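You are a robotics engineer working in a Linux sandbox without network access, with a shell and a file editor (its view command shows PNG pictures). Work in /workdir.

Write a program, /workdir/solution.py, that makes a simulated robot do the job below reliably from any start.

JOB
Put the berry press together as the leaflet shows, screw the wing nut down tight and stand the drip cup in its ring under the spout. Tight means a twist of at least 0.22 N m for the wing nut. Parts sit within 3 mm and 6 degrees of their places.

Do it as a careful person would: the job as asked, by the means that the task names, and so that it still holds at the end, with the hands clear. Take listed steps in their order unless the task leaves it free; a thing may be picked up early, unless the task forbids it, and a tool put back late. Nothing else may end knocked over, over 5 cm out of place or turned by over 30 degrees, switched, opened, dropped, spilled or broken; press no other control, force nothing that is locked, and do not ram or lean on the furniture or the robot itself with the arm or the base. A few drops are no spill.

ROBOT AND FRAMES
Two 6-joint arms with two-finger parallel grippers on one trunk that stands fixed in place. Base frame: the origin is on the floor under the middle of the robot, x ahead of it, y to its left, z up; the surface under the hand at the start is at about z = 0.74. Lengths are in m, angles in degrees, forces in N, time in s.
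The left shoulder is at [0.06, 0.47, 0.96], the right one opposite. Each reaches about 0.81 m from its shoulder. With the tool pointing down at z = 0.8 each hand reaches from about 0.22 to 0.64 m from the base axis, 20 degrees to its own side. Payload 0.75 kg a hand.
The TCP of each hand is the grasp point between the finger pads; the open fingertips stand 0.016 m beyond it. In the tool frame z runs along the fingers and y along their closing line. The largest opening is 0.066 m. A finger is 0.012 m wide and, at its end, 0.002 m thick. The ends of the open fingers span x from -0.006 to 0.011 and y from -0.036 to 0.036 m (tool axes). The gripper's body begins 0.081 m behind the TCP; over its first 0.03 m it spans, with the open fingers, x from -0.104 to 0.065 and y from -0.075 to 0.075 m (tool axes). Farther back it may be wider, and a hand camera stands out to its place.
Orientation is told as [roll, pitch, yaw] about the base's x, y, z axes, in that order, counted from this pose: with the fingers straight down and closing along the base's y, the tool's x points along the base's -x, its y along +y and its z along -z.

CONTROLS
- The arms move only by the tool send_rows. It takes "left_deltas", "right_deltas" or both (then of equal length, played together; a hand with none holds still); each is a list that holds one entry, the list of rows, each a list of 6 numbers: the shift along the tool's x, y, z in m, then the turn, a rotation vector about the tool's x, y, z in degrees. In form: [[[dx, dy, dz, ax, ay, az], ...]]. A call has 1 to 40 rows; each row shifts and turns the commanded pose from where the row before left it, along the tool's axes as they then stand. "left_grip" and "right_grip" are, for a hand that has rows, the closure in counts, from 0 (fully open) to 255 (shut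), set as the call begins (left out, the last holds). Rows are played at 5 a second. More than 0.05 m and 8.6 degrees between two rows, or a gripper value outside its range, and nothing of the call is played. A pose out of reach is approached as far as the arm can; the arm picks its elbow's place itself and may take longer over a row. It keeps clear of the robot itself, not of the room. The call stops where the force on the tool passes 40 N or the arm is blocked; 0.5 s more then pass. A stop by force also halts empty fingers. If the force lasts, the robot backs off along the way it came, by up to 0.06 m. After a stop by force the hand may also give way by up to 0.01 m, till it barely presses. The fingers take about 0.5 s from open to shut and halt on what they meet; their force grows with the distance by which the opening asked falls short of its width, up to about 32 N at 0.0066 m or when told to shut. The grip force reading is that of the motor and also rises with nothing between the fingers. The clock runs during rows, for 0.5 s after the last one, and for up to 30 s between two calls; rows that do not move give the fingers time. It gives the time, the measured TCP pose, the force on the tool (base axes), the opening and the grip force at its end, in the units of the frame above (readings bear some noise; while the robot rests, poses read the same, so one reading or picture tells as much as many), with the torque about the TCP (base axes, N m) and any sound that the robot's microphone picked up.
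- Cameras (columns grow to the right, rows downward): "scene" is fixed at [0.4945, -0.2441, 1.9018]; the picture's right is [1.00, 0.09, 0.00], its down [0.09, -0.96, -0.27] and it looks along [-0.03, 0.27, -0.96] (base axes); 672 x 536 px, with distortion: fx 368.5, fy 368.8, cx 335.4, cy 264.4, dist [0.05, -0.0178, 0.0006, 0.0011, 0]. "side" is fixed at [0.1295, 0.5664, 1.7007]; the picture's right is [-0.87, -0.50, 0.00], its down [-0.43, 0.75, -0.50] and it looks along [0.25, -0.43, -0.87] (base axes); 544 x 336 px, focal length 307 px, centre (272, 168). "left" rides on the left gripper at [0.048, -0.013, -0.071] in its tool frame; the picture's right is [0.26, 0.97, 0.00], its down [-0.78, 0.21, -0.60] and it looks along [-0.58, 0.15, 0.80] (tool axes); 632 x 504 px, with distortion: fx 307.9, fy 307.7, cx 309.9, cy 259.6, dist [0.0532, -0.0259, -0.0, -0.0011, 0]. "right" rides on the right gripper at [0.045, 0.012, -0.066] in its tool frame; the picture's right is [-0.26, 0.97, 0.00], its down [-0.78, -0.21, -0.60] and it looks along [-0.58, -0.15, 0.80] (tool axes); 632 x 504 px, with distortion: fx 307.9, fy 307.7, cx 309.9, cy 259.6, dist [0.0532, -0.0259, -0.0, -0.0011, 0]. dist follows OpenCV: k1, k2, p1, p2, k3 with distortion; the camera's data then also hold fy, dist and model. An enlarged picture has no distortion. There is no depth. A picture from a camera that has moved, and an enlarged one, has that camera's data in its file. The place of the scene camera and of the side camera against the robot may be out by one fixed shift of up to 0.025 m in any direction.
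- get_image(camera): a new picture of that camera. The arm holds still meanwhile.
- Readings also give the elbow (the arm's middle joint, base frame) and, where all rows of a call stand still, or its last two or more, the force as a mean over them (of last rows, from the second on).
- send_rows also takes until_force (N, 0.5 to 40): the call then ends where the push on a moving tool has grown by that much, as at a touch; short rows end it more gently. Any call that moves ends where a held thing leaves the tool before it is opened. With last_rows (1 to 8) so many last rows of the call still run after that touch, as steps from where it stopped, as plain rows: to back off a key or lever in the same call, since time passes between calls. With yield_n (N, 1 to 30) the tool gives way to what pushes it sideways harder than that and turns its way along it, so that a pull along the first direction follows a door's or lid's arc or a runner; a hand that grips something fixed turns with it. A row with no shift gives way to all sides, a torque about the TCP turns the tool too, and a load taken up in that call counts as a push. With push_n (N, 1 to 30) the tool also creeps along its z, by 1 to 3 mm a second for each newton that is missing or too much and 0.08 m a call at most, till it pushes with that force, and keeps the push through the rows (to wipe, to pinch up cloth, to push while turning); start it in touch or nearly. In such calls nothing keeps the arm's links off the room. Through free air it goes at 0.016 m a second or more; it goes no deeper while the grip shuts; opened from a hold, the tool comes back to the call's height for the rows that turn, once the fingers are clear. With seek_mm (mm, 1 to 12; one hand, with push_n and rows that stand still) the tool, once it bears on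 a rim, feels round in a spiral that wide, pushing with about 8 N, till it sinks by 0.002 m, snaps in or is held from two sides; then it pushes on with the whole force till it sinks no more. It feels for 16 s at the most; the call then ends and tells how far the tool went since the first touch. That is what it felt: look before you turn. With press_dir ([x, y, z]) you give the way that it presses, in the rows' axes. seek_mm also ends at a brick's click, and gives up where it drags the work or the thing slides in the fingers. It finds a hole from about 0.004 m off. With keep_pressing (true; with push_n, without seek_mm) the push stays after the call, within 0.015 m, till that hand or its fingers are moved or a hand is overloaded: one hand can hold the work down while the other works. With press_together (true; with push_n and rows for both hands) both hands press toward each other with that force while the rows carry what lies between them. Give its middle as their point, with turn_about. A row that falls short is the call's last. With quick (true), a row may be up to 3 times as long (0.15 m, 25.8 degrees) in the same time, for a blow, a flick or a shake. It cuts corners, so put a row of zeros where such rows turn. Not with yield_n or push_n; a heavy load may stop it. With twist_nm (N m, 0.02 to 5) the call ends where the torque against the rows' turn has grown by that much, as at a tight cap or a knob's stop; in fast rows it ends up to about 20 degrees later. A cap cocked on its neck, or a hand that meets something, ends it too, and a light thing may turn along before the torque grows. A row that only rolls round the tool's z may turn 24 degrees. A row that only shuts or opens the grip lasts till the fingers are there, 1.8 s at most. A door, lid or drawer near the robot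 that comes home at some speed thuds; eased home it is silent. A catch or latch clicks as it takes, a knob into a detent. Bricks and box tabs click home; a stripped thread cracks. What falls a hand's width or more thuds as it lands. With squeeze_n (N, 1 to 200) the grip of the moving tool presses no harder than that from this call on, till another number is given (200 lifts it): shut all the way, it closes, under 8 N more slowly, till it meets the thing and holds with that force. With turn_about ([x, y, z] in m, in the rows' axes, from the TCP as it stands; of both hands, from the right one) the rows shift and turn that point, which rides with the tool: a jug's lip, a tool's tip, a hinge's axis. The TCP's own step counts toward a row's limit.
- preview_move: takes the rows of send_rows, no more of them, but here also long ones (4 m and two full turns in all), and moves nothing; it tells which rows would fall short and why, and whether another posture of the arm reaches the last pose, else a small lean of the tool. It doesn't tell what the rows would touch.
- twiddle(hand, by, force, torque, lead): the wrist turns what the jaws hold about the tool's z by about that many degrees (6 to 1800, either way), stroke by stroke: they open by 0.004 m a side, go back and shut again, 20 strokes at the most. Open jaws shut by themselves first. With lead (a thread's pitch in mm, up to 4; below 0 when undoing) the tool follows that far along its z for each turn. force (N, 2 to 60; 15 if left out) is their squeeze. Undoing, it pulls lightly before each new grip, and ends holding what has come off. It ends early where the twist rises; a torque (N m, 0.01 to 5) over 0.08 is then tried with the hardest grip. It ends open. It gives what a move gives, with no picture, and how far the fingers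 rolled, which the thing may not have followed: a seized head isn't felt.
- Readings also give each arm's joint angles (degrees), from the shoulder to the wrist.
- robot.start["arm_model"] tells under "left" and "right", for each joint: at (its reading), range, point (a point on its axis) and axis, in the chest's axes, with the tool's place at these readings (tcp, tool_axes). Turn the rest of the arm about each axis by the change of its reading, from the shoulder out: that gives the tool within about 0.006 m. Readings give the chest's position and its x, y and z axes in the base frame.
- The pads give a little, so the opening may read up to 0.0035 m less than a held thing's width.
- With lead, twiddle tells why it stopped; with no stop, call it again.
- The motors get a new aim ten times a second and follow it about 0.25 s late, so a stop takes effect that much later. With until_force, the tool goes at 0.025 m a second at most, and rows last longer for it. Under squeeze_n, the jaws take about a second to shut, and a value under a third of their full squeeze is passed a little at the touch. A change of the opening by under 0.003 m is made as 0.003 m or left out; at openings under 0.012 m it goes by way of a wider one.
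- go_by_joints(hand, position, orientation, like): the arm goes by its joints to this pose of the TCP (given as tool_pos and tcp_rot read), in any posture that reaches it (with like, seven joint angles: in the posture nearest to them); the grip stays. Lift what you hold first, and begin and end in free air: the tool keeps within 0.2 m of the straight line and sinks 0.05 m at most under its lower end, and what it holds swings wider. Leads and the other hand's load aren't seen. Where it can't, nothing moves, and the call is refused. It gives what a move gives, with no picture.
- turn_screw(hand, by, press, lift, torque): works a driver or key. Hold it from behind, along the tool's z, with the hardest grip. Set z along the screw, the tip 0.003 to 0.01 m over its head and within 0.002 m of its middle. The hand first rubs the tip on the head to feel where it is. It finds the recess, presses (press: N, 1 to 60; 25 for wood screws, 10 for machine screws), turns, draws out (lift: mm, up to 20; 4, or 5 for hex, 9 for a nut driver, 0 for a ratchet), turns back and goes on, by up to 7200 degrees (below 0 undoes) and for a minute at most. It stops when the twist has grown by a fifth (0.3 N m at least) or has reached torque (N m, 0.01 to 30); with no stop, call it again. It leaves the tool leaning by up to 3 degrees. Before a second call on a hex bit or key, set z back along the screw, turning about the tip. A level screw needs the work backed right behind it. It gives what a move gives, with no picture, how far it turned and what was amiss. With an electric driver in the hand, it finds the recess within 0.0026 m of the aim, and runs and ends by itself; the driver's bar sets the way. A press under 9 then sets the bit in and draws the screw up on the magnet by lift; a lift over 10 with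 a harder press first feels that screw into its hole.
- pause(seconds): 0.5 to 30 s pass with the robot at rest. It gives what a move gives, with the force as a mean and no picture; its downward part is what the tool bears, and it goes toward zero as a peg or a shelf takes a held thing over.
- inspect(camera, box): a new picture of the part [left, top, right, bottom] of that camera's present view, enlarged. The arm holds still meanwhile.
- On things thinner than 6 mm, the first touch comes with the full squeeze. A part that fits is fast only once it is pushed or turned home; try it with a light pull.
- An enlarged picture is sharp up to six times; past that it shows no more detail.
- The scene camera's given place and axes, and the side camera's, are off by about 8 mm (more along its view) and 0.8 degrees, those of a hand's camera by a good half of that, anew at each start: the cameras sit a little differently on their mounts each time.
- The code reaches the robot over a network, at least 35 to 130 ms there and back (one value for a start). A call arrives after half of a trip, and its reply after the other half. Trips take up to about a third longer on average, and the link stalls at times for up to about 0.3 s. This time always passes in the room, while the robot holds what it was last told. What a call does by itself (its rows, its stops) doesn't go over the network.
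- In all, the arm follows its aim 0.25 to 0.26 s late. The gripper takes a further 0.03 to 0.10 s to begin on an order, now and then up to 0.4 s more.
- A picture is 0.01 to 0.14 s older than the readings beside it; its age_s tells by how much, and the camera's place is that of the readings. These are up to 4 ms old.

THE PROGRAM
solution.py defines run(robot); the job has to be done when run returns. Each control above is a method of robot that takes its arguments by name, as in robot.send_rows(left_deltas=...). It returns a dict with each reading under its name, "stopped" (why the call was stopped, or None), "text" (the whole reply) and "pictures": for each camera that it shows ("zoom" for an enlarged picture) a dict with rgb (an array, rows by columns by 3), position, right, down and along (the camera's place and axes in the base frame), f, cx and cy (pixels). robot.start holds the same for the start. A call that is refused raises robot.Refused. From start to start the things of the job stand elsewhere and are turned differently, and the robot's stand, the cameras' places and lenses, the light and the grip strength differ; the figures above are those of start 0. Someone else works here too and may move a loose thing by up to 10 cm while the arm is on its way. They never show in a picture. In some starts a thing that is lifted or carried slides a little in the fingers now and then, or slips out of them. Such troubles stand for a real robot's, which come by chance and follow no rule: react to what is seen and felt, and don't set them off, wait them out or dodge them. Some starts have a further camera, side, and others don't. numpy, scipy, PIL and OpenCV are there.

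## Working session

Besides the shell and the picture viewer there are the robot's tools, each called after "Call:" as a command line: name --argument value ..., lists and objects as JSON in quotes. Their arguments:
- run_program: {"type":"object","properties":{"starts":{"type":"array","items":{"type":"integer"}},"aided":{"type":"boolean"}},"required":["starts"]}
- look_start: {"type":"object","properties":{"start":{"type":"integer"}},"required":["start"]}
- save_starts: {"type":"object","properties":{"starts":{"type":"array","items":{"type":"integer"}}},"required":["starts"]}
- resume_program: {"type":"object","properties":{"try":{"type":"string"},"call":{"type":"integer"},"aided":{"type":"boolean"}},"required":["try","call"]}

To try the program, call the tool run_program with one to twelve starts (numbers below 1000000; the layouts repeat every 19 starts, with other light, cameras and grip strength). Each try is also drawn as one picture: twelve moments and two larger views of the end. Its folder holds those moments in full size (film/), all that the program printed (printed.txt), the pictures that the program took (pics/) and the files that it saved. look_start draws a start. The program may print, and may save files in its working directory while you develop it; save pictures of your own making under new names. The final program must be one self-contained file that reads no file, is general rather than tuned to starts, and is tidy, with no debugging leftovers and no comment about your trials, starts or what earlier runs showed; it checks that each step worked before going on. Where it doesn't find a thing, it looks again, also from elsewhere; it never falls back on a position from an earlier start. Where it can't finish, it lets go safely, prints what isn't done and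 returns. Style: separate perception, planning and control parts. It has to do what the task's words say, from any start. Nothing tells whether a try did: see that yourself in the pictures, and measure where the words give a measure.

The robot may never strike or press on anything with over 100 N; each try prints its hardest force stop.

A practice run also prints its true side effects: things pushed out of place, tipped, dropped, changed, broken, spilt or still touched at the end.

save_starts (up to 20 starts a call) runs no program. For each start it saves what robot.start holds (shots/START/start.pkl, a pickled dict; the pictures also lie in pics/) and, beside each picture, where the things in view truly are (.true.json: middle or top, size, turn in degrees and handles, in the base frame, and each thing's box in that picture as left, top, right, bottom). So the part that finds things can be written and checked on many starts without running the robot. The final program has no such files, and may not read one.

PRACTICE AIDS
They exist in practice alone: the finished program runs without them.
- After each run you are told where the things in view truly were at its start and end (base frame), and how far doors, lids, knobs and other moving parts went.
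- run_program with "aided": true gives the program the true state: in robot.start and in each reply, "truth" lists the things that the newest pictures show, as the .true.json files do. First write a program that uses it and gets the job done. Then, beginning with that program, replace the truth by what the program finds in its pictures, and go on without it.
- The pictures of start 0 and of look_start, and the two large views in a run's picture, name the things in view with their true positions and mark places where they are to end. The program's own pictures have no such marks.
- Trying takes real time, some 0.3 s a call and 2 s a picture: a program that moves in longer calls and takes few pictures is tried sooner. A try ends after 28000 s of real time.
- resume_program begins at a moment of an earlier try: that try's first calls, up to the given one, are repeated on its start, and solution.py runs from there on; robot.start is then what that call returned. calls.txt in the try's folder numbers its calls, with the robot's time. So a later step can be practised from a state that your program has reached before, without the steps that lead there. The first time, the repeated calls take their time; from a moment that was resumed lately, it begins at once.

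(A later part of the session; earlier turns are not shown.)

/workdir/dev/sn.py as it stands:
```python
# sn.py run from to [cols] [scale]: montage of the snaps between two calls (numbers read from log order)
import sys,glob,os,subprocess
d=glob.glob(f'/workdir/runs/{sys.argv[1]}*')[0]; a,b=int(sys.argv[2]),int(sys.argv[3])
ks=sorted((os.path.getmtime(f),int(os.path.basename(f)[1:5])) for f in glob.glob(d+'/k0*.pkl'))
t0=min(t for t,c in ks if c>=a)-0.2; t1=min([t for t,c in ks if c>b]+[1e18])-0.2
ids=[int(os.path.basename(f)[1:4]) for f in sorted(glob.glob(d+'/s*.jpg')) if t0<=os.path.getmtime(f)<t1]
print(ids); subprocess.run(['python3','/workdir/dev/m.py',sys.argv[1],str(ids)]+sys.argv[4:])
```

```bash
cd /workdir; cat src/42_planner.py
```

```text
# ======================================================================================
# Planning: grasps, reach and clearance
# ======================================================================================

TRUNK = Item(Shape({None: [box((-300, 175), (-620, 620), (500, 838))]}), np.eye(4))
APPROACH = 40 * MM
GAPS = np.array([11, 7.5, 4.5]) * MM
NEVER = np.inf
RELAY_COST = 1.5
DRAG_DEPTH = 7 * MM


def posture_cost(kin, tools):
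    """How awkward it is for an arm to take these poses; NEVER where it cannot."""
    q = kin.solve(tools)
    fold, roll, pitch = (q[..., 2] - kin.bend) / DEG, np.abs(q[..., 3]) / DEG, q[..., 4] / DEG
    able = (kin.margin(q) > 3.5 * DEG) & (fold > 18) & (fold < 138) & (roll < 125) & (pitch > 14)
    cost = (np.maximum(50 - fold, 0) / 28) ** 2 + (np.maximum(35 - pitch, 0) / 25) ** 2 + 0.3 * (roll / 90) ** 2
    return np.where(able, cost, NEVER)


def backed(tool, distance):
    return shifted(tool, -distance * tool[:3, 2])


def clearance(points, radii, items, floor=TABLE_Z, enough=40 * MM):
    """The least gap between the balls and the items or the table, for each row of balls."""
    gaps = np.minimum(points[..., 2] - radii - floor, enough)
    radii = np.broadcast_to(radii, gaps.shape)
    for item in items:
        near = np.linalg.norm(points - item.middle, axis=-1) < item.shape.radius + radii + enough
        if near.any():
            gaps[near] = np.minimum(gaps[near], item.distance(points[near]) - radii[near])
    return gaps.min(-1)


def hand_at(tools, opening):
    """The hand's balls at each of the poses."""
    middles, radii = hand_balls(round(min(opening, FULL_OPENING) / MM))
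    return np.array([apply(T, middles) for T in tools]), radii


def arm_at(kin, tools, opening):
    """The balls of the hand and the forearm at each of the poses."""
    points, radii = hand_at(tools, opening)
    forearms = [np.linspace(*kin.chain(q)[1][2:4], 7)[1:-1] for q in kin.solve(np.array(tools))]
    return np.concatenate([points, forearms], axis=1), np.r_[radii, np.full(5, FOREARM_RADIUS)]


def crowding(kin, tools, opening, items):
    """Cost of the arm's nearness to things at the poses. It may come close to what is under the fingertips."""
    points, radii = arm_at(kin, tools, opening)
    points = np.array([points, points + 4.5 * MM * Z]).reshape(2, -1, 3)
    touch, gap = clearance(points, np.tile(radii, len(tools)), items, enough=8 * MM)
    return NEVER if touch < 0.4 * MM or gap < 1.2 * MM else (max(5 * MM - gap, 0) / (3 * MM)) ** 2


class Grasps:
    """Ways to hold a part: poses of the tool in the part's frame, widths and costs."""

    def __init__(self, rows):
        self.tools, self.widths, self.costs = map(np.array, zip(*rows))


@functools.lru_cache(maxsize=None)
def grasps_of(kind):
    """Each pinch of a kind of part, with the tool tilted about the line along which it closes."""
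    rows, body = [], Item(kind.shape, np.eye(4))
    tilts = np.arange(-135, 136, 7.5) if kind is STAVE else np.arange(-60, 61, 5)
    for (point, closing, width, cost), tilt in itertools.product(kind.pinches, tilts * DEG):
        across = turn(Z * (closing or 0) * DEG) @ X
        ahead = turn(across * tilt) @ -Z
        R, pad = np.c_[np.cross(across, ahead), across, ahead], np.array(point) * MM
        pad[2] = max(pad[2], (1.6 + 7 * math.cos(tilt) + 5 * abs(math.sin(tilt))) * MM)
        if kind is STAVE and closing and abs(tilt) > 25 * DEG:
            pad[0] = -3 * MM * np.sign(ahead[0])
        tool = frame(pad - R @ PAD, R)
        if clearance(*hand_at([tool], (width + 3) * MM), [body], -NEVER)[0] > 0:
            rows.append((tool, width * MM, cost))
    return Grasps(rows)


@functools.lru_cache(maxsize=None)
def touches():
    """Poses of the tool in which the lowest corner of its shut fingertips rests on the origin."""
    rows = []
    for bearing, tilt, roll in itertools.product(range(0, 360, 15), range(20, 56, 5), range(0, 360, 30)):
        R = turn(Z * bearing * DEG) @ turn(Y * tilt * DEG) @ turn(Z * roll * DEG) @ TOOL_DOWN
        corner = FINGERTIP - np.sign(R[2].round(3)) * [4.8 * MM, 1.7 * MM, 0]
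        rows.append((frame(-R @ corner, R), 0.0, 0.0))
    return Grasps(rows)


class Hold:
    """One way for an arm to take a part at a site or leave it there, where the part has the given pose.

    A skewed tool is turned about the vertical, so that its closing fingers swivel the part.
    Checking adds the fingers' opening, the direction in which the hand has room, and the steps of a lift or drag.
    """

    def __init__(self, hand, site, pose, grasp, width, skew):
        self.hand, self.site, self.pose, self.grasp, self.width, self.skew = hand, site, pose, grasp, width, skew
        self.opening, self.room, self.lift, self.cost = None, None, None, NEVER

    def tool(self, pose):
        return turned_about(pose @ self.grasp, apply(pose @ self.grasp, PAD), Z * self.skew)


class Holds:
    """All holds that are within reach at some sites, each of which offers some poses of the part.

    Reach, also along the displacements in way, is reckoned at once. check(hold) adds the cost of crowding on demand.
    """

    def __init__(self, kinematics, grasps, sites, poses, way, check, skews=(0.0,)):
        self.grasps, self.sites, self.poses = grasps, sites, np.concatenate(poses)
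        self.check, self.checked = check, {}
        up = np.einsum("kj,gji->kgi", self.poses[:, 2, :3], grasps.tools[:, :3, :3])
        heights = self.poses[:, 2] @ grasps.tools[:, :, 3].T - TABLE_Z
        k, g = np.nonzero((up[..., 2] < -math.cos(73 * DEG)) & ((up @ BULGES.T).min(-1) + heights > 17 * MM))
        leaning = (np.arccos(np.minimum(-up[k, g, 2], 1)) / (50 * DEG)) ** 2 * np.where(up[k, g, 0] < 0, 1.2, 0.7)
        columns = []
        for hand, skew in itertools.product(kinematics, skews):
            tools = self.poses[k] @ grasps.tools[g]
            pads = tools[:, :3] @ np.r_[PAD, 1]
            tools[:, :3, :3] = turn(Z * skew) @ tools[:, :3, :3]
            tools[:, :3, 3] = pads - tools[:, :3, :3] @ PAD
            costs = np.zeros(len(k))
            for step in (np.eye(4), *way):
                able = costs < NEVER
                costs[able] = np.maximum(costs[able], posture_cost(kinematics[hand], step @ tools[able]))
            costs += leaning + grasps.costs[g] / 2 + abs(skew) / (25 * DEG)
            columns.append(np.c_[costs, k, 2 * g + HANDS.index(hand), np.full(len(k), skew)][costs < NEVER])
        self.cost, pose, grip, self.skew = np.concatenate(columns).T.copy()
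        self.pose, self.grip = pose.astype(int), grip.astype(int)
        self.site = np.repeat(np.arange(len(sites)), [len(offer) for offer in poses])[self.pose]

    def confirm(self, n):
        """An entry as a hold, with its full cost."""
        if n not in self.checked:
            g, hand = divmod(self.grip[n], 2)
            hold = Hold(HANDS[hand], self.sites[self.site[n]], self.poses[self.pose[n]], self.grasps.tools[g],
                        self.grasps.widths[g], self.skew[n])
            self.cost[n] += self.check(hold)
            hold.cost, self.checked[n] = self.cost[n], hold
        return self.checked[n]

    def prefer(self, tool):
        """Makes the holds dearer the more their tool is turned from the given pose, if there is one."""
        if tool is not None:
            turned = self.poses[self.pose, :3, :3] @ self.grasps.tools[self.grip // 2, :3, :3]
            self.cost += 0.5 * np.minimum(np.linalg.norm(turned - tool[:3, :3], axis=(1, 2)), 1)

    def as_takes(self):
        return self, self.site, self.grip

    def as_puts(self):
        return self, self.grip, self.site


def cheapest_chain(layers, bound=NEVER):
    """A cheap chain of one hold from each layer, with its cost, or None if there is none below the bound.

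    A layer has holds, and for each the numbers that link it to the layers before and after.
    """
    if not all(len(holds.cost) for holds, _, _ in layers):
        return None, NEVER
    nodes, best = 1 + max(links.max() for _, *both in layers for links in both), (None, NEVER)
    for tries in itertools.count():
        totals, onward = [], np.zeros(nodes)
        for holds, before, after in reversed(layers):
            totals.insert(0, holds.cost + onward[after])
            onward = np.full(nodes, NEVER)
            np.minimum.at(onward, before, totals[0])
        if onward.min() >= min(bound, best[1] - 0.2 - 0.01 * tries):
            return best
        node, entries = onward.argmin(), []
        for (holds, before, after), total in zip(layers, totals):
            entries.append((holds, np.where(before == node, total, NEVER).argmin()))
            node = after[entries[-1][1]]
        if all(holds.confirm(n).cost < NEVER for holds, n in entries[:1] + entries[:0:-1]):
            chain = [holds.confirm(n) for holds, n in entries]
            if sum(hold.cost for hold in chain) < min(bound, best[1]):
                best = chain, sum(hold.cost for hold in chain)


class Planner:
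    """Plans chains of holds: take, put on a free spot, take again, and so on, and put in place."""

    def __init__(self, world, kinematics):
        self.world, self.kinematics = world, kinematics

    def stretched(self):
        """A planner that goes closer to the joints' limits."""
        return Planner(self.world, {hand: kin.with_limits(-1.6 * DEG, 1.6 * DEG) for hand, kin in self.kinematics.items()})

    def obstacles(self, without=()):
        return self.world.items(without) + [TRUNK]

    def find_room(self, hold, tool, items, gaps):
        """Chooses how far the fingers open and which way the hand comes and goes; returns the cost."""
        kin, back, best = self.kinematics[hold.hand], -tool[:3, 2], NEVER
        directions = [(0, back)] + [(0.3, unit(back + Z)), (0.5, Z)] * bool(back[2] < 0.95)
        for k, gap in enumerate(gaps + 14 * MM * abs(math.sin(hold.skew))):
            opening = min(hold.width + 2 * gap, FULL_OPENING)
            there = crowding(kin, [tool], opening, items) if 0.35 * k < best else NEVER
            for extra, direction in directions:
                tools = [shifted(tool, APPROACH * share * direction) for share in (0, 0.3, 0.65, 1.2)]
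                postures = posture_cost(kin, np.array(tools))
                extra += 0.35 * k + postures.max() - min(postures.min(), 100)
                if extra + there < best:
                    cost = extra + max(there, crowding(kin, tools[1:], opening, items))
                    if cost < best:
                        best, hold.opening, hold.room = cost, opening, direction
        return best

    def find_lift(self, hold, tool, pose, items):
        """Chooses the steps by which the part is lifted clear; returns the cost."""
        kin, points = self.kinematics[hold.hand], apply(pose, hold.site.kind.points)
        touching = min(clearance(points, 0.0, items), 1 * MM) - 1 * MM
        outward = unit((points.mean(0) - self.world.press[:3, 3]) * [1, 1, 0])
        inward = unit((kin.shoulder - points.mean(0)) * [1, 1, 0])
        firsts = (12 * MM * Z, -25 * MM * tool[:3, 2], 30 * MM * outward + 6 * MM * Z, 20 * MM * inward + 8 * MM * Z)
        for k, first in enumerate(firsts):
            hold.lift = [first, first + 25 * MM * Z, first + 55 * MM * Z]
            tools = [shifted(tool, step) for step in hold.lift]
            if (posture_cost(kin, np.array(tools)).max() < NEVER
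                    and clearance(points + np.array([first / 2] + hold.lift)[:, None], 0.0, items).min() > touching
                    and crowding(kin, tools, hold.width, items) < NEVER):
                return 0.4 * k
        return NEVER

    def takes(self, parts, hands=HANDS):
        """The holds that pick up one of the parts where it is."""
        kind, levels = parts[0].kind, {part: self.world.misfit(part.kind, part.T) * Z for part in parts}

        def check(hold):
            pose, others = shifted(hold.pose, -levels[hold.site]), self.obstacles([hold.site])
            tool = hold.tool(pose)
            swivelled = tool @ inverse(hold.grasp)
            if hold.skew and (kind is STAVE and pose[2, 2] > 0.5 and hold.width > 20 * MM
                              or clearance(apply(swivelled, kind.points) + 3 * MM * Z, 0.0, others) < 1 * MM):
                return NEVER
            cost = self.find_room(hold, tool, others + [Item(kind.shape, pose)], GAPS)
            return cost + self.find_lift(hold, tool, swivelled, others) if cost < NEVER else NEVER

        skews = np.array([0, 13, -13, 26, -26, 39, -39] if kind in (STAVE, HOOP) else [0]) * DEG
        return Holds({hand: self.kinematics[hand] for hand in hands}, grasps_of(kind), parts,
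                     [part.T @ kind.turns for part in parts], [], check, skews)

    def take_cost(self, part):
        return cheapest_chain([self.takes([part]).as_takes()])[1]

    def puts(self, goals, items, hands=HANDS, grasps=None):
        """The holds that set a part down at one of the goals, which differ only in their seats."""
        kind, way = goals[0].kind, goals[0].way()

        def check(hold):
            kin, tool = self.kinematics[hold.hand], hold.tool(hold.pose)
            if np.abs(np.diff(kin.solve(np.array(way) @ tool), axis=0)).max() > 60 * DEG:
                return NEVER
            cost = self.find_room(hold, tool, items + [Item(kind.shape, hold.pose)], GAPS[1:])
            return max(cost, crowding(kin, np.array(way) @ tool, hold.width, items)) if cost < NEVER else NEVER

        return Holds({hand: self.kinematics[hand] for hand in hands}, grasps or grasps_of(kind), goals,
                     [goal.seat @ goal.turns for goal in goals], way, check)

    def hardest_first(self, goals):
        """Sorts the goals of one step so that those come first which their neighbours would hinder most."""
        def hardship(goal):
            neighbours = [Item(other.kind.shape, other.seat) for other in goals if other is not goal]
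            alone, among = (cheapest_chain([self.puts([goal], self.obstacles() + extra).as_puts()])[1]
                            for extra in ([], neighbours))
            return min(among, 6) + min(alone, 9)

        if len(goals) > 1:
            goals = sorted(goals, key=hardship, reverse=True)
            del goals[0].approach[0]
        return goals

    def plan(self, goal, parts, hands=HANDS, near=None, away=()):
        """The cheapest chain of holds that brings one of the parts to the goal, or None.

        First holds that are turned like the tool's pose near are preferred. If points are given
        in away, the part first goes to a free spot far from them.
        """
        items = self.obstacles(parts if len(parts) == 1 else ())
        takes, puts = self.takes(parts, hands), self.puts([goal], items)
        takes.prefer(near)
        best, cost = (None, NEVER) if len(away) else cheapest_chain([takes.as_takes(), puts.as_puts()])
        if cost < 4 or None in (cheapest_chain([takes.as_takes()])[0], cheapest_chain([puts.as_puts()])[0]):
            return best
        spots = self.free_spots(goal.kind, items, any(part.T[2, 2] < 0.9 for part in parts), away)
        spots = self.puts(spots, items) if spots else None
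        for relays in (1, 2) if spots else ():
            layers = [takes.as_takes()] + [spots.as_puts(), spots.as_takes()] * relays + [puts.as_puts()]
            chain, total = cheapest_chain(layers, cost - relays * (RELAY_COST + 0.5))
            if chain:
                best, cost = chain, total + relays * RELAY_COST
        return best

    def plan_held(self, arm, goal, direct=True):
        """The hold with which an arm can leave the part as it has it: at the goal, or else on a free spot."""
        items, grasp = self.obstacles([arm.held]), Grasps([(arm.grasp, arm.pinch, 0)])
        chain = cheapest_chain([self.puts([goal], items, [arm.name], grasp).as_puts()])[0] if direct else None
        if chain is None:
            spots = self.free_spots(goal.kind, items, True)
            origin = [free_spot(goal.kind, arm.held.T)]
            down = self.puts(spots or origin, items, [arm.name], grasp).as_puts()
            onward = [self.puts(spots or origin, items).as_takes(), self.puts([goal], items).as_puts()]
            chain = (cheapest_chain([down] + onward)[0] or cheapest_chain([down])[0]
                     or cheapest_chain([self.puts(origin, items, [arm.name], grasp).as_puts()])[0])
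        return chain[0] if chain else None

    def drag_ends(self, part):
        """Shifts along which a part can slide to where it is easier to take, with their costs, cheapest first."""
        start, others, ends = part.T, self.obstacles([part]), []
        points = apply(start, part.kind.points)
        points[:, 2] = np.maximum(points[:, 2], points[:, 2].min() + 4.5 * MM)
        least = min(clearance(points, 0.0, others), 4 * MM) - 1 * MM
        for direction in circle(1, 0, 16):
            for length in np.arange(20, 141, 20) * MM:
                passed = points + direction * (length - np.array([[[0]], [[10 * MM]]]))
                if clearance(passed, 0.0, others).min() < least or not self.world.on_table(
                        (part.middle + direction * (length + 20 * MM))[None])[0]:
                    break
                if round(length / MM) in (40, 80, 120):
                    part.T = shifted(start, direction * length)
                    ends.append((self.take_cost(part) + length / (80 * MM), direction * length))
                    part.T = start
        return sorted((end for end in ends if end[0] < NEVER), key=lambda end: end[0])

    def drag(self, parts, hands=HANDS, near=None):
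        """A chain of one hold with which shut fingertips drag one of the parts to where it can be taken, or None."""
        reacher = self.stretched()
        for part in parts:
            rests = [point for point in apply(part.T, part.kind.rests)
                     if np.all(part.distance(point + np.outer((3, -1), Z * MM)) * [1, -1] > [2 * MM, 0.5 * MM])]
            others, ends = self.obstacles([part]), self.drag_ends(part) if rests and self.take_cost(part) > 3 else []

            def check(hold):
                kin, tool = reacher.kinematics[hold.hand], hold.tool(hold.pose)
                cost = reacher.find_room(hold, shifted(tool, 3 * MM * Z), others + [part], np.zeros(1))
                for end_cost, shift in ends if cost < NEVER else ():
                    hold.lift, tools = [shift], [shifted(tool, shift * share) for share in (0, 0.25, 0.5, 0.75, 1)]
                    if (angle_between(shift, (hold.pose[:3, 3] - part.middle) * [1, 1, 0]) < 75 * DEG
                            and posture_cost(kin, frame(-DRAG_DEPTH * Z) @ np.array(tools)).max() < NEVER):
                        extra = crowding(kin, tools + [shifted(tools[-1], APPROACH * Z)], 0.0, others)
                        if extra < NEVER:
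                            return max(cost, extra) + end_cost - ends[0][0]
                return NEVER

            if ends:
                holds = Holds({hand: reacher.kinematics[hand] for hand in hands}, touches(), [part],
                              [np.array([frame(point) for point in rests])], [frame(-DRAG_DEPTH * Z)], check)
                holds.cost += 0.04 * np.linalg.norm((holds.poses[holds.pose, :3, 3] - part.middle)[:, :2], axis=1) / MM
                holds.prefer(near)
                chain = cheapest_chain([holds.as_takes()])[0]
                if chain:
                    return chain
        return None

    def shadowed(self, goals):
        """The loose parts that no hand could take once the goals for the kinds before theirs are met."""
        world, found = copy.copy(self.world), []
        world.parts = [part for part in self.world.parts if part.placed]
        for kind, group in itertools.groupby(goals, lambda goal: goal.kind):
            found += [part for part in self.world.loose(kind)
                      if kind is not STAVE and Planner(world, self.kinematics).take_cost(part) > 6]
            world.parts += [Item(kind.shape, goal.seat, kind) for goal in group]
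        return found

    def in_the_way(self, parts, goal):
        """Loose parts near the given ones or their goal, nearest first."""
        points = np.array([part.middle for part in parts] + [goal.seat[:3, 3]])
        gaps = {other: other.distance(points).min() for other in self.world.parts if not other.placed and other not in parts}
        return sorted((other for other in gaps if gaps[other] < 0.14), key=gaps.get), points

    def free_spots(self, kind, items, lying, away=()):
        """Goals for setting a part down for a while: upright, and for a stave also on its broad face if asked."""
        postures = [upright((0, 0, 0), yaw * DEG) for yaw in (np.arange(0, 180, 22.5) if kind.fold else [0])]
        spots = [shifted(T, place) for place in self.free_places(kind.radius, items, away) for T in postures]
        if lying and kind is STAVE:
            flat = frame((-kind.height / 2, 0, 7 * MM), turn(Y * 90 * DEG))
            spots += [upright(place, yaw * DEG) @ flat
                      for place in self.free_places(42 * MM, items, away) for yaw in range(0, 360, 30)]
        return [free_spot(kind, seat) for seat in spots]

    def free_places(self, radius, items, away):
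        """Level places with room round them, well spread over the known part of the table."""
        grid = self.world.level_places(radius + 6 * MM)
        reaches = np.array([np.linalg.norm((grid - kin.shoulder)[:, :2], axis=1) for kin in self.kinematics.values()])
        grid = grid[(reaches.min(0) > 0.22) & (reaches.min(0) < 0.64)]
        for point in away:
            grid = grid[np.linalg.norm(grid[:, :2] - point[:2], axis=1) > 0.16]
        column = np.vstack([circle(radius, z) for z in np.arange(30, 110, 19) * MM] + [30 * MM * Z])
        loose = [item for item in items if item.kind]
        room = np.minimum(clearance(grid[:, None] + column, 0.0, items, 0, 28 * MM),
                          clearance(grid[:, None] + 5 * MM * Z, radius, loose, -NEVER, 28 * MM))
        far = np.max([np.linalg.norm(grid - kin.shoulder, axis=1) for kin in self.kinematics.values()], axis=0)
        places = []
        for k in np.argsort(0.1 * far - room):
            if room[k] > 14 * MM and all(np.linalg.norm(grid[k] - other) > 0.035 + 0.2 * max(far[k] - 0.72, 0)
                                         for other in places):
                places.append(grid[k])
        return places

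    def crank(self, foot):
        """The most upright way for a hand to crank the nut."""
        choices = []
        for (hand, kin), tilt, azimuth, roll in itertools.product(self.kinematics.items(), range(0, 55, 5), (-15, 0, 15),
                                                                  (0, 180)):
            facing = math.atan2(*(foot - kin.shoulder)[1::-1]) + azimuth * DEG
            crank = Crank(hand, turn(Z * facing) @ turn(-Y * tilt * DEG) @ turn(Z * roll * DEG) @ TOOL_DOWN)
            tools = np.array([crank.tool(foot + Z * up * MM, angle * DEG) for up in (-14, 40) for angle in range(0, 360, 30)])
            cost = posture_cost(kin, tools).max() + ((tilt + 9 * (roll > 0)) / 40) ** 2 + abs(azimuth) / 100
            choices.append((cost, crank))
        cost, crank = min(choices, key=lambda pair: pair[0])
        if cost == NEVER:
            raise Trouble("no hand can reach round the wing nut")
        return crank

    def stand_off(self, arm, take):
        """Joint angles for a pose well back from a take, with the part in view and a clear way to it."""
        tool, items, choices = take.tool(take.pose), self.obstacles(), []
        near, righting = shifted(tool, APPROACH * take.room), turn_vector(turn_between(tool[:3, 2], -Z))
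        for share, back, up in itertools.product((0, 0.3, 0.55), (100, 75, 130, 50), (10, 40, 70)):
            T = shifted(backed(turned_about(tool, apply(tool, PAD), share * righting), back * MM), up * MM * Z)
            way, sight = between(near, T, 20 * MM), apply(inverse(T @ arm.camera), take.site.middle)
            if (posture_cost(self.kinematics[arm.name], np.array(way)).max() < NEVER and arm.straight([near] + way)
                    and angle_between(sight, Z) < 31 * DEG):
                gaps = clearance(*hand_at(way, take.opening), items, enough=25 * MM)
                cost = share + abs(back + up - 115) / 100 + (25 - gaps[-1] / MM) / 10 + max(5 - gaps.min() / MM, 0) / 2
                choices.append((cost, T))
        return arm.kin.solve(min(choices, key=lambda pair: pair[0], default=(0, near))[1])

    def line_gap(self, arm, T, opening):
        """The least gap that a hand keeps on the straight way to a pose, past its first millimetres."""
        way = between(arm.aimed_pose, T, 10 * MM)
        if not arm.straight([arm.aimed_pose] + way):
            return -NEVER
        return clearance(*hand_at(way, opening), self.obstacles([arm.held]), enough=20 * MM).min()

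    def way_out(self, arm):
        """A pose a little way off, to which a hand can withdraw from among things; None if there is no need or way."""
        T = arm.aimed_pose
        if self.line_gap(arm, T, arm.opening) >= 20 * MM:
            return None
        ends = [shifted(T, 45 * MM * unit(Z * up - T[:3, 2] * (1 - up))) for up in (0, 0.5, 1)]
        gaps = [self.line_gap(arm, end, arm.opening) for end in ends]
        return ends[np.argmax(gaps)] if max(gaps) > -NEVER else None

    def route(self, arm, target):
        """Joint vectors that take an arm to the target's, high over the table and clear of everything."""
        start, items = arm.aimed_q, self.obstacles([arm.held])
        middles, radii = hand_balls(round(arm.opening / MM))
        if arm.held is not None:
            carried = apply(inverse(arm.grasp), arm.held.kind.points[::2])
            middles, radii = np.vstack([middles, carried]), np.r_[radii, np.full(len(carried), 2 * MM)]
        radii = np.r_[radii, np.full(3, 45 * MM)]

        def slack(path):
            count = np.ceil(np.abs(np.diff(path, axis=0)).max(1) / (3 * DEG)).astype(int) + 1
            chains = [arm.kin.chain(q) for a, b, n in zip(path, path[1:], count) for q in np.linspace(a, b, n)]
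            points = np.array([np.vstack([apply(T, middles), np.linspace(joints[2], joints[3], 4)[1:]])
                               for T, joints, _ in chains])
            gaps = clearance(points, radii, items, TABLE_Z + 75 * MM, 30 * MM)
            way = np.r_[0, np.cumsum(np.linalg.norm(np.diff(points[:, 0], axis=0), axis=1))]
            needed = np.minimum(gaps[0] + 0.2 * way, gaps[-1] + 0.2 * (way[-1] - way)) - 2 * MM
            return (gaps - np.minimum(needed, 25 * MM)).min()

        lifts = np.array([(0, up, fold, 0, 0, 0) for up, fold in ((0, 0), (-9, 0), (-20, 10), (-22, 0), (-42, 22))]) * DEG
        paths = [np.array([start, start + a, target + b, target]) for a in lifts for b in lifts]
        paths = sorted((path for path in paths if arm.kin.margin(path[1:3]).min() > 0 and path[1:3, 2].max() < 152 * DEG
                        and arm.kin.outreach(path[1:3]).min() > 0.09),
                       key=lambda path: np.abs(np.diff(path[:, :3], axis=0)).max(1).sum())
        rated = []
        for path in paths:
            rated.append((slack(path), path))
            if rated[-1][0] >= 0:
                break
        worst, path = max(rated, key=lambda pair: pair[0], default=(-NEVER, None))
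        if worst < -12 * MM:
            raise Trouble(f"there is no clear way for the {arm.name} arm")
        return path[1:]

    def vantages(self, arm, point, distance, margin):
        """Poses of the tool, with their costs, from which its camera looks at a point."""
        cameras = []
        for slope, azimuth, roll in itertools.product((12, 28, 44), range(0, 360, 30), range(0, 360, 30)):
            R = turn(Z * azimuth * DEG) @ turn(Y * slope * DEG) @ turn(Z * roll * DEG) @ TOOL_DOWN
            cameras.append(frame(point - distance * R[:, 2], R @ turn(-X * 14 * DEG)))
        tools = np.array(cameras) @ inverse(arm.camera)
        costs = posture_cost(arm.kin, tools)
        for k in np.flatnonzero(costs < NEVER):
            if clearance(*hand_at(tools[k:k + 1], arm.opening), self.obstacles(), TABLE_Z + 50 * MM, margin)[0] < margin:
                costs[k] = NEVER
        return tools[costs < NEVER], costs[costs < NEVER]

    def new_vantage(self, arm, point, distance, visited):
        """Joint angles for a look at a point, as unlike the visited ones as can be."""
        tools, costs = self.vantages(arm, point, distance, 50 * MM)
        if not len(tools):
            raise Trouble(f"the {arm.name} hand cannot get a view")
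        joints = arm.kin.solve(tools)
        novelty = [np.linalg.norm(np.minimum(np.abs(joints - q), 60 * DEG), axis=1) for q in visited]
        return joints[np.argmin(costs - (1.5 * np.min(novelty, axis=0) if visited else -np.abs(joints[:, 5])))]
```

```bash
cd /workdir; cat src/00_head.py src/20_models.py src/40_goals.py src/36_world.py; ls runs/028_start14
```

```text
"""Assembles the berry press with two arms.

The program has four parts: geometry and part models, perception (model fitting in the
pictures), planning (grasps, reach, clearance, regrasps) and control (arm motion and the
steps of the leaflet). Lengths are in metres, angles in radians unless a name says degrees.
"""
import contextlib
import copy
import functools
import itertools
import math

import cv2
import numpy as np
from numpy.lib.stride_tricks import sliding_window_view
from scipy.linalg import block_diag
from scipy.optimize import linprog
from scipy.spatial import ConvexHull
from scipy.spatial.transform import Rotation

cv2.setNumThreads(1)

MM = 0.001
DEG = math.pi / 180
X, Y, Z = np.eye(3)
TABLE_Z = 0.74
HANDS = ("left", "right")


class Trouble(Exception):
    """A step did not work out; the caller looks again and retries or gives up."""


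class Missing(Trouble):
    """No part of a kind is to be found or within reach."""
# ======================================================================================
# Models of the press, its parts and the gripper (sizes in mm, as the cameras see them)
# ======================================================================================

# The press frame lies on the table under the spindle, with x toward the spout.
POCKET_RADIUS, POCKET_TOP, DISH_FLOOR = 55 * MM, 88.3 * MM, 74 * MM
SPINDLE_TOP, RING_X, BOARD_TOP = 206.4 * MM, 132.8 * MM, 18 * MM
THREAD_START, STACK_TOP, PITCH = 198 * MM, 186 * MM, 2 * MM  # the way of the nut
SHOULDER = 60 * MM  # the height on a stave at which the hoop rests


def press_shape():
    red = [tube(85.5, 89.6, 79.3, 93)] + [box((88, 111.3), ys, (72.1, 85.8)) for ys in ((11.2, 13.8), (-13.8, -11.2))]
    for k in range(8):
        red += [box(xs, ys, (73, 88.3), k * math.pi / 4)
                for xs, ys in (((44.65, 47.75), (-19.3, 19.3)), ((62.25, 65.35), (-19.3, 19.3)),
                               ((47.75, 62.25), (16.2, 19.3)), ((47.75, 62.25), (-19.3, -16.2)))]
    steel = [tube(0, 7.9, 119, 204), tube(0, 6.5, 202, 206.4), tube(28.1, 31.6, 17.8, 22.8, 132.8)]
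    hidden = [tube(0, 85.5, 70, 74), tube(0, 8, 74, 120), box((80, 111), (-11, 11), (71, 73))]

    def keep(p):
        at_spout = (p[:, 0] > 80) & (p[:, 0] < 91) & (np.abs(p[:, 1]) < 16)
        return ~at_spout & (np.abs(p[:, 2] - 119) > 1) & (np.abs(p[:, 2] - 204) > 0.1)

    return Shape({"red": red, "steel": steel, "wood": [box((-95.9, 178.8), (-104, 104), (0, 17.8))], None: hidden},
                 4 * MM, keep)


PRESS = press_shape()
PRESS_BULK = Shape({None: [box((-96, 179), (-104, 104), (0, 18)), tube(0, 66, 18, 70), tube(0, 89, 68, 74),
                           tube(85, 90, 70, 93), tube(44.5, 68, 70, 88), box((85, 112), (-14, 14), (70, 86)),
                           tube(0, 8, 70, 206), tube(28, 31.6, 18, 23, 132.8)]})
RACK = Shape({"tray": [box((-127.5, 127.5), (-160.7, 160.7), (0, 8))]
              + [box((-75.3, 75.3), (y - 4, y + 4), (8, 18)) for y in (43.7, 113.5)]
              + [box((x - 20.6, x + 20.6), (y - 11.8, y + 11.8), (8, 20))
                 for x in (-93.4, -31.1, 31.1, 93.4) for y in (-55.7, -125.9)]}, 6 * MM)
TRAY = Shape({"tray": [box((-124.7, 124.7), (-160.9, 160.9), (0, 8))], None: [tube(0, 13, 8, 16, 87, 5)]}, 6 * MM)
LEAFLET = Shape({"paper": [Block(np.array([(x, y + back, z) for x in (-210, 210) for y, z in ((0, 1), (150, 261))
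                                           for back in (0, 4)]) * MM)],
                 None: [box((-210, 210), (4, 190), (0, 3))]}, 8 * MM, lambda p: p[:, 2] < 130)


def stave_shape():
    def block(*levels):
        return Block(np.array([(x * a, y * b, z) for a, b, z in levels for x in (-1, 1) for y in (-1, 1)]) * MM)
    return Shape({"wood": [block((6, 15, 0), (7, 16, 1.1), (7, 16, 60)),
                           block((3.05, 16, 59), (3.05, 16, 75), (1.05, 14, 78))]}, 2 * MM)


def barred(colour, ring, xs, half_width, zs):
    """A ring with two opposite bars along x."""
    bars = [box(np.multiply(xs, side), (-half_width, half_width), zs) for side in (-1, 1)]
    return Shape({colour: [ring] + bars}, 2.5 * MM)


def circle(radius, z, count=12):
    angles = np.arange(count) * 2 * math.pi / count
    return np.c_[radius * np.cos(angles), radius * np.sin(angles), np.full(count, z)]


class Kind:
    """A sort of part. Its frame lies in the middle of its foot, with z up as it is built in.

    pinches lists where the finger pads may take it: (point in mm, closing direction in
    degrees or None for any, width in mm, extra cost). rests lists where fingertips may rest to
    drag it. fold is its symmetry about z, 0 if round. leans are the ways in which it may lie.
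    """

    def __init__(self, name, count, fold, shape, pinches, rests=(), leans=()):
        self.name, self.count, self.fold, self.shape, self.pinches = name, count, fold, shape, pinches
        self.rests = np.reshape(rests, (-1, 3)) * MM
        self.turns = np.array([upright((0, 0, 0), yaw * DEG) for yaw in range(0, 360, 180 if fold else 15)])
        self.postures = [[turn(Z * yaw * DEG) for yaw in (range(0, 180, 12) if fold else [0])]]
        self.postures += [[turn(Z * yaw * DEG) @ turn(lean * DEG) for yaw in range(0, 360, 12)] for lean in leans]
        self.height = shape.corners[:, 2].max()
        self.radius = np.hypot(*shape.corners[:, :2].T).max()
        self.colour = shape.colours[0]
        self.points = np.vstack([shape.corners] + [solid.edges(9 * MM)[:, :3] for solid in shape.solids])


SIEVE = Kind("sieve disc", 1, 0, Shape({"steel": [tube(0, 42, 2.9, 3), tube(8.4, 13, 2.95, 22)]}, 2.5 * MM),
             [((0, 0, 15), None, 26, 0)], circle(33, 3))
STAVE = Kind("stave", 8, 2, stave_shape(),
             [((0, 0, 52), 0, 14, 0), ((0, 0, 36), 0, 14, 0.3), ((0, 0, 72), 0, 6, 0.6), ((0, 0, 12), 0, 14, 1.5),
              ((0, 0, 50), 90, 32, 1.0), ((0, 0, 32), 90, 32, 1.3), ((0, 0, 12), 90, 32, 1.8), ((0, 0, 68), 90, 32, 2.0)],
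             [(x, 0, z) for x in (-7, 7) for z in (14, 46)], (90 * Y, 70 * Y, 50 * Y, 90 * X, 68 * X))
HOOP = Kind("hoop", 1, 2, barred("steel", tube(60.8, 64.5, 0, 13.6), (63, 87.7), 5.8, (1, 12.8)),
            [((x, 0, 8), 90, 12, 0) for x in (77, -77)]
            + [(turn(Z * yaw * DEG) @ (62.6, 0, 8), yaw, 3.7, 2.0) for yaw in (45, 90, 135, 225, 270, 315)])
LUGS = Shape({"steel": HOOP.shape.solids[1:]}, 2.5 * MM, lambda p: np.abs(p[:, 0]) > 66)
PLATE = Kind("press plate", 1, 0, Shape({"wood": [tube(0, 44, 0, 14), tube(8.5, 17, 13, 60)]}, 2.5 * MM),
             [((0, 0, 50), None, 34, 0)], circle(34, 14))
SPACER = Kind("spacer block", 2, 0, Shape({"brown": [tube(9, 25, 0, 11)]}, 2 * MM), [((0, 0, 8.5), None, 50, 0)],
              [circle(14, 11), circle(20, 11)])
WASHER = Kind("thrust washer", 1, 0, Shape({"brass": [tube(8.8, 18, 0, 8)]}, 2 * MM), [((0, 0, 7), None, 36, 0)],
              circle(12, 8))
NUT = Kind("wing nut", 1, 2, barred("black", tube(8.4, 16, 0, 24), (14, 45), 5.1, (7.7, 22.5)),
           [((0, 0, 15), 90 + askew, 32, (askew / 50) ** 2) for askew in (0, 15, -15, 30, -30, 42, -42)]
           + [((x, 0, 15), 90, 10.2, 1.0) for x in (33, -33)], circle(11, 24))
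CUP = Kind("drip cup", 1, 0, Shape({"pale": [tube(23.8, 27, 1.8, 33.5), tube(0, 25, 0, 3)]}, 2.5 * MM),
           [((0, 0, 24), None, 54, 0), ((25.4, 0, 29), 0, 3.2, 5.0)])
KINDS = (SIEVE, STAVE, HOOP, PLATE, SPACER, WASHER, NUT, CUP)

# The gripper, in the tool frame. PAD is the middle of the patch that holds a part.
PAD, FINGERTIP = np.array([3.5, 0, 9]) * MM, np.array([3.6, 0, 16]) * MM
FULL_OPENING, FOREARM_RADIUS = 66 * MM, 38 * MM
BULGES = np.array([(53, 0, -82), (-104, 0, -116), (0, 66, -88), (0, -66, -88)]) * MM


def finger_blocks(opening, side):
    """The wedge at the end of a finger and the thick part behind it."""
    def block(*levels):
        return Block(np.array([(x, side * (opening / MM / 2 + y), z) for xs, ys, z in levels
                               for x in xs for y in ys]) * MM)
    knee = ((-19.9, 18.9), (5.1, 24.5), -36)
    return block(((-1.2, 8.5), (0, 1.7), 16), knee), block(knee, ((-27, 29), (6, 26.5), -44), ((-27, 29), (7, 26.5), -74))


@functools.lru_cache(maxsize=64)
def fingers(opening_mm):
    """Both fingers at an opening, for finding them in a picture and for what they hide."""
    wedges, stems = zip(*(finger_blocks(opening_mm * MM, side) for side in (-1, 1)))
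    return Shape({"black": list(wedges), None: list(stems)}, 1.5 * MM, lambda p: p[:, 2] > -22)


@functools.lru_cache(maxsize=256)
def hand_balls(opening_mm):
    """Balls that stand for the whole hand in clearance checks: middles and radii."""
    def lattice(xs, ys, zs, radius):
        return [(*point, radius) for point in itertools.product(xs, ys, zs)]

    balls = []
    for z in (16, 12, 7, 1, -6, -14, -23, -33, -44, -56, -68):
        x0, x1, y0, y1 = (np.interp(-z, (-16, 36, 46, 74), values) for values in
                          ((-1.2, -19.9, -27, -27), (8.5, 18.9, 28, 28), (0, 5.1, 6, 7), (1.7, 24.5, 26, 26)))
        radius = (16 - z) * 0.05
        ys = np.linspace(y0 + radius / 2, y1 - radius / 2, 2 if z > -10 else 3) + opening_mm / 2
        balls += lattice(np.linspace(x0 + radius / 2, x1 - radius / 2, 3 if z > -10 else 5), [*ys, *-ys], [z], radius)
    balls += lattice((-11, 11), np.linspace(-66, 66, 10), (-88,), 18)
    balls += lattice((-22, 22), (-12, 12), (-100, -122), 20)
    balls += lattice((34, 53), (-12, 12), (-82,), 17)
    balls += lattice((-58, -78, -98), (-12, 12), (-122,), 26)
    balls += lattice((0,), (0,), (-150, -175, -200), 42)
    balls = np.array(balls) * MM
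    return balls[:, :3], balls[:, 3]
# ======================================================================================
# Planning: where the parts go
# ======================================================================================

class Goal:
    """A place for a part: its seat, and the height over the seat at which it first meets a rim.

    approach leads from free air to just over that rim, in mm along the seat's x and above the rim.
    Free spots, where a part is left only for a while, have no name.
    """

    def __init__(self, name, kind, seat, entry=0.0, approach=((0, 22), (0, 19), (0, 11))):
        self.name, self.kind, self.seat, self.entry = name, kind, seat, entry
        self.approach = [out * MM * seat[:3, 0] + (entry + up * MM) * Z for out, up in approach]
        self.in_press, self.part, self.doubtful = name is not None, None, False
        self.turns = WASHER.turns if kind is NUT and self.in_press else kind.turns

    def way(self):
        """The displacements from its seat that the part goes through."""
        return [frame(shift) for shift in (self.approach[0] + 8 * MM * Z, *self.approach, Z * self.entry / 2)]


class Crank:
    """The circle on which the shut fingertips push a wing of the nut round, with the tool's axes kept as they are."""

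    RADIUS, LEVEL = 36 * MM, 12 * MM

    def __init__(self, hand, axes):
        self.hand, self.axes = hand, axes

    def tip(self, foot, angle):
        """The fingertips' place at an angle round the nut, whose foot is at the given point."""
        return foot + [self.RADIUS * math.cos(angle), self.RADIUS * math.sin(angle), self.LEVEL]

    def tool(self, foot, angle):
        return frame(self.tip(foot, angle) - self.axes @ FINGERTIP, self.axes)


def free_spot(kind, seat):
    return Goal(None, kind, seat, approach=((0, 42), (0, 22), (0, 14)))


def leaflet_goals(press):
    """The steps of the leaflet, in order. The goals within one step may be met in any order."""
    def on_spindle(name, kind, height):
        return Goal(name, kind, press @ upright((0, 0, height)), SPINDLE_TOP - height)

    pockets = [press @ upright((0, 0, 0), k * math.pi / 4) @ upright((POCKET_RADIUS, 0, DISH_FLOOR)) for k in range(8)]
    hub = DISH_FLOOR + SIEVE.height
    stack = hub + PLATE.height + SPACER.height * np.arange(3)
    return [[on_spindle("sieve disc", SIEVE, DISH_FLOOR)],
            [Goal(f"stave {k + 1}", STAVE, seat, POCKET_TOP - DISH_FLOOR, ((10, 22), (0, 19), (0, 11)))
             for k, seat in enumerate(pockets)],
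            [Goal("hoop", HOOP, press @ upright((0, 0, DISH_FLOOR + SHOULDER)), STAVE.height - SHOULDER,
                  ((0, 69), (0, 19), (0, 11)))],
            [on_spindle("press plate", PLATE, hub)],
            [on_spindle("lower spacer block", SPACER, stack[0])],
            [on_spindle("upper spacer block", SPACER, stack[1])],
            [on_spindle("thrust washer", WASHER, stack[2])],
            [on_spindle("wing nut", NUT, THREAD_START)],
            [Goal("drip cup", CUP, press @ upright((RING_X, 0, BOARD_TOP)), 5 * MM, ((22, 25), (22, 7), (0, 7)))]]
class Item:
    """A thing on the table: a fixture, or a part if it has a kind.

    A placed part is built in. A fresh one has been measured from close by.
    """

    def __init__(self, shape, T, kind=None):
        self.shape, self.T, self.kind = shape, T, kind
        self.placed = False
        self.fresh = False

    @property
    def middle(self):
        return apply(self.T, self.shape.middle)

    def distance(self, points):
        return self.shape.distance(apply(inverse(self.T), points))


class World:
    """What is known of the things on the table. letdowns holds the parts that were not where they seemed to be."""

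    def __init__(self, calibration):
        self.calibration = calibration
        self.fixtures, self.parts, self.extent = [], [], np.zeros((0, 2))
        self.press_item = Item(PRESS_BULK, calibration.press)
        self.letdowns = []

    @property
    def press(self):
        return self.calibration.press

    def move_press(self, T):
        for part in self.parts:
            if part.placed:
                part.T = T @ inverse(self.press) @ part.T
        self.calibration.press = T

    def loose(self, kind):
        return [part for part in self.parts if part.kind is kind and not part.placed]

    def items(self, without=()):
        self.press_item.T = self.press
        return [item for item in [self.press_item] + self.fixtures + self.parts if item not in without]

    def sights(self, without=()):
        """Shapes and poses of what may hide something."""
        return [(item.shape, item.T) for item in self.items(without)]

    def note_extent(self, points=np.zeros((0, 2))):
        """Whatever lies between things that stand on the table, or between points of it, is table too."""
        feet = [apply(item.T, item.shape.solids[0].corners) for item in self.items() if not item.placed]
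        points = np.vstack([self.extent, points] + [foot[foot[:, 2] < TABLE_Z + 12 * MM, :2] for foot in feet])
        self.extent = points[ConvexHull(points).vertices]

    def on_table(self, points, margin=10 * MM):
        sides = ConvexHull(self.extent).equations
        return (points[:, :2] @ sides[:, :2].T + sides[:, 2]).max(1) < -margin

    def ground(self, points, slabs_only=False):
        """Height of the table, or of a low fixture on it, under each point."""
        levels = TABLE_Z + np.arange(0.5, 22) * MM
        probes = np.repeat(np.array(points, float)[..., None, :], len(levels), axis=-2)
        probes[..., 2] = levels
        inside = np.any([solid.distance(apply(inverse(item.T), probes)) < 0 for item in self.items(self.parts)
                         for solid in item.shape.solids[:1 if slabs_only else None]], axis=0)
        return TABLE_Z + (inside * np.arange(1, len(levels) + 1)).max(-1) * MM

    def level_places(self, radius, cell=2 * MM):
        """Points, a centimetre apart, round which the table or a slab on it is level within a radius."""
        corner, heights = np.array([0.1, -0.62]), np.zeros((350, 620), np.uint8)
        solids = [apply(item.T, solid.corners) for item in self.items(self.parts) for solid in item.shape.solids]
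        for corners in sorted(solids, key=lambda corners: corners[:, 2].max()):
            if corners[:, 2].min() < TABLE_Z + 25 * MM:
                outline = cv2.convexHull(np.int32((corners[:, 1::-1] - corner[::-1]) / cell))
                cv2.fillConvexPoly(heights, outline, round((corners[:, 2].max() - TABLE_Z) / MM) + 10)
        disc = cv2.getStructuringElement(cv2.MORPH_ELLIPSE, (2 * round(radius / cell) + 1,) * 2)
        level = (cv2.erode(heights, disc) == cv2.dilate(heights, disc)) & (heights < 35)
        points = np.c_[corner + 5 * cell * np.argwhere(level[::5, ::5]), np.zeros(level[::5, ::5].sum())]
        points = points[self.on_table(points, radius)]
        points[:, 2] = self.ground(points)
        return points[points[:, 2] < self.ground(points, slabs_only=True) + MM]

    def rest(self, kind, T, eye):
        """The pose moved along the line of sight onto the ground, and tipped as the ground demands."""
        for _ in range(2):
            points, middle = apply(T, kind.points), apply(T, kind.shape.middle)
            if kind is STAVE or kind is WASHER:
                lowest = points[points[:, 2] < points[:, 2].min() + 3 * MM]
                gaps = lowest[:, 2] - np.percentile(self.ground(lowest, kind is STAVE), 65 if kind is STAVE else 95)
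            else:
                gaps, arms = points[:, 2] - self.ground(points), np.c_[np.ones(len(points)), (points - middle)[:, :2]]
                plane = linprog([1, 0, 0], -arms, gaps, bounds=[(None, None), (-0.4, 0.4), (-0.4, 0.4)]).x
                T, gaps = turned_about(T, middle, [plane[2], -plane[1], 0]), gaps + arms[:, 1:] @ plane[1:]
            T = shifted(T, (middle - eye) / (eye[2] - middle[2]) * gaps.min())
        return T

    def misfit(self, kind, T):
        """How far a part that rests on the table or a slab seems to float over it, by errors of measuring."""
        points = apply(T, kind.points)
        lowest = points[points[:, 2] < points[:, 2].min() + 3 * MM]
        gap = lowest[:, 2].min() - np.percentile(self.ground(lowest, slabs_only=True), 65)
        return gap if gap < 5 * MM else 0.0

    def levelled(self, kind, T):
        """The pose set upright, if it is nearly so and the ground bears the part all round; else the pose as it is."""
        if kind is None or angle_between(T[:3, 2], Z) > (8 if kind is STAVE else 25) * DEG:
            return T
        middle = apply(T, kind.shape.middle)
        level = turned_about(T, middle, turn_vector(turn_between(T[:3, 2], Z)))
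        feet = apply(level, kind.points[kind.points[:, 2] < 4 * MM])
        heights = self.ground(feet, slabs_only=kind is STAVE)
        bearings = np.sort(np.arctan2(*(feet - middle)[heights > heights.max() - MM].T[1::-1]))
        return level if np.diff(np.r_[bearings, bearings[0] + 2 * math.pi]).max() < 160 * DEG else T

    def props_up(self, kind, T):
        """Whether anything stands near enough to the raised part of a leaning body to bear it."""
        points = apply(T, kind.points)
        points = points[points[:, 2] > points[:, 2].min() + 7 * MM]
        return any(item.distance(points).min() < 6 * MM for item in self.items())
calls.txt
film
film.png
k0046_part.pkl
k0049_part.pkl
k0080_part.pkl
k0083_part.pkl
log.txt
pics
printed.txt
s001.jpg
s002.jpg
s003.jpg
s004.jpg
s005.jpg
s006.jpg
s007.jpg
s008.jpg
s009.jpg
s010.jpg
s011.jpg
s012.jpg
s013.jpg
s014.jpg
s015.jpg
solution.py
```

```bash
cd /workdir; export OMP_NUM_THREADS=1; cat dev/m.py | head -30; python3 dev/sn.py 028_start14 7 15 3 0.8; cat runs/028_start16/log.txt | cut -c1-200 | grep -v -E "creep|offsets|press 0|mount" | head -60
```

```text
# montage of snaps: m.py run first last [cols] [scale]
import sys,glob,cv2,numpy as np
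d=glob.glob(f'/workdir/runs/{sys.argv[1]}*')[0]
ids=eval(sys.argv[2]); cols=int(sys.argv[3]) if len(sys.argv)>3 else 3; k=float(sys.argv[4]) if len(sys.argv)>4 else 1
ims=[cv2.imread(f'{d}/s{i:03d}.jpg') for i in ids]; ims=[i for i in ims if i is not None]
W,H=int(632*k),int(504*k)
def fit(i):
    s=min(W/i.shape[1],H/i.shape[0]); i=cv2.resize(i,None,fx=s,fy=s,interpolation=cv2.INTER_AREA if s<1 else cv2.INTER_CUBIC)[:H,:W]; o=np.zeros((H,W,3),np.uint8); o[:i.shape[0],:i.shape[1]]=i; return o
ims=[fit(i) for i in ims]; ims+=[ims[0]*0]*(-len(ims)%cols)
cv2.imwrite('/tmp/v.jpg',np.vstack([np.hstack(ims[i:i+cols]) for i in range(0,len(ims),cols)]),[1,90])
[]
[56 c21] survey [('wing n', 0.69)] 16
[78 c33]   miss right [-26.9, 19.5, -4.5] [-3.7, -0.6, 1.1, 3.4, -0.2, -2.9] [3.5, 0.6, -1.6, -3.5, 0.6, 2.7] [49.0, 33.0, 65.0, 36.0, 49.0, 36.0]
[96 c42] ===== DRAG at[64,6]:l 1.7 r14 t35 by[-40.0, 0.0]
[103 c45]   miss left [-5.4, -9.2, -10.9] [1.3, -1.3, 0.5, -1.5, -0.3, 0.9] [-1.0, 0.5, -0.4, 0.9, -0.1, -0.4] [-35.0, 41.0, 66.0, 9.0, 40.0, 70.0]
[105 c47] see spacer block 0.82 0.97 [-0.8, 2.7, -1.0]mm [0.7, -0.4, 0.0]deg
[109 c47] chain DRAG at[64,6]:l 1.7 r14 t40 by[-40.0, 0.0]
[112 c50] see spacer block 0.74 0.92 [-0.3, -0.2, 0.4]mm [0.3, 0.1, -0.1]deg
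[113 c52] drag from [-3.3, 0.4, 3.8] [-11.4, 9.9, 3.7] [-38.5, 63.8, 49.6, 11.2, 27.7, 73.8] [-40.0, 0.0, 0.0]
[114 c53] drag [3.0, -2.8, 0.9] [-8.6, 6.9, 7.1]
[116 c54] drag [6.6, 1.6, 0.6] [11.8, -10.0, 0.2]
[117 c55] drag [9.1, 3.3, 0.6] [11.2, -9.1, -0.2]
[118 c56] drag [8.6, 2.9, 0.8] [9.8, -8.1, -0.8]
[137 c79] follow 0.83 [0.2, -0.0, 0.0]mm [-0.0, 0.0, 0.0]deg
[164 c79] survey [('wing n', 0.67)] 16
[167 c79] ===== DRAG at[64,6]:l 1.7 r14 t35 by[-40.0, 0.0]
[175 c80]   miss left [-8.5, -14.0, -9.4] [2.0, -1.1, 0.3, -2.8, -0.1, 1.3] [-1.7, 0.3, -0.3, 1.7, -0.2, -0.7] [-35.0, 40.0, 66.0, 10.0, 40.0, 71.0]
[177 c82] see spacer block 0.81 0.97 [-0.6, 2.7, -1.2]mm [0.7, -0.2, -0.0]deg
[181 c83] chain DRAG at[64,6]:l 1.7 r14 t35 by[-40.0, 0.0]
[183 c86] see spacer block 0.01 0.92 [0.7, -1.2, 1.3]mm [-0.1, 0.4, -0.0]deg
[183 c86] TROUBLE ahead the spacer block is not where it was
[198 c106] follow 0.83 [0.2, -0.0, 0.0]mm [-0.0, 0.0, 0.0]deg
[217 c106] survey [('wing n', 0.66)] 16Traceback (most recent call last):
  File "/workdir/dev/m.py", line 9, in <module>
    ims=[fit(i) for i in ims]; ims+=[ims[0]*0]*(-len(ims)%cols)
                                     ~~~^^^
IndexError: list index out of range
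```

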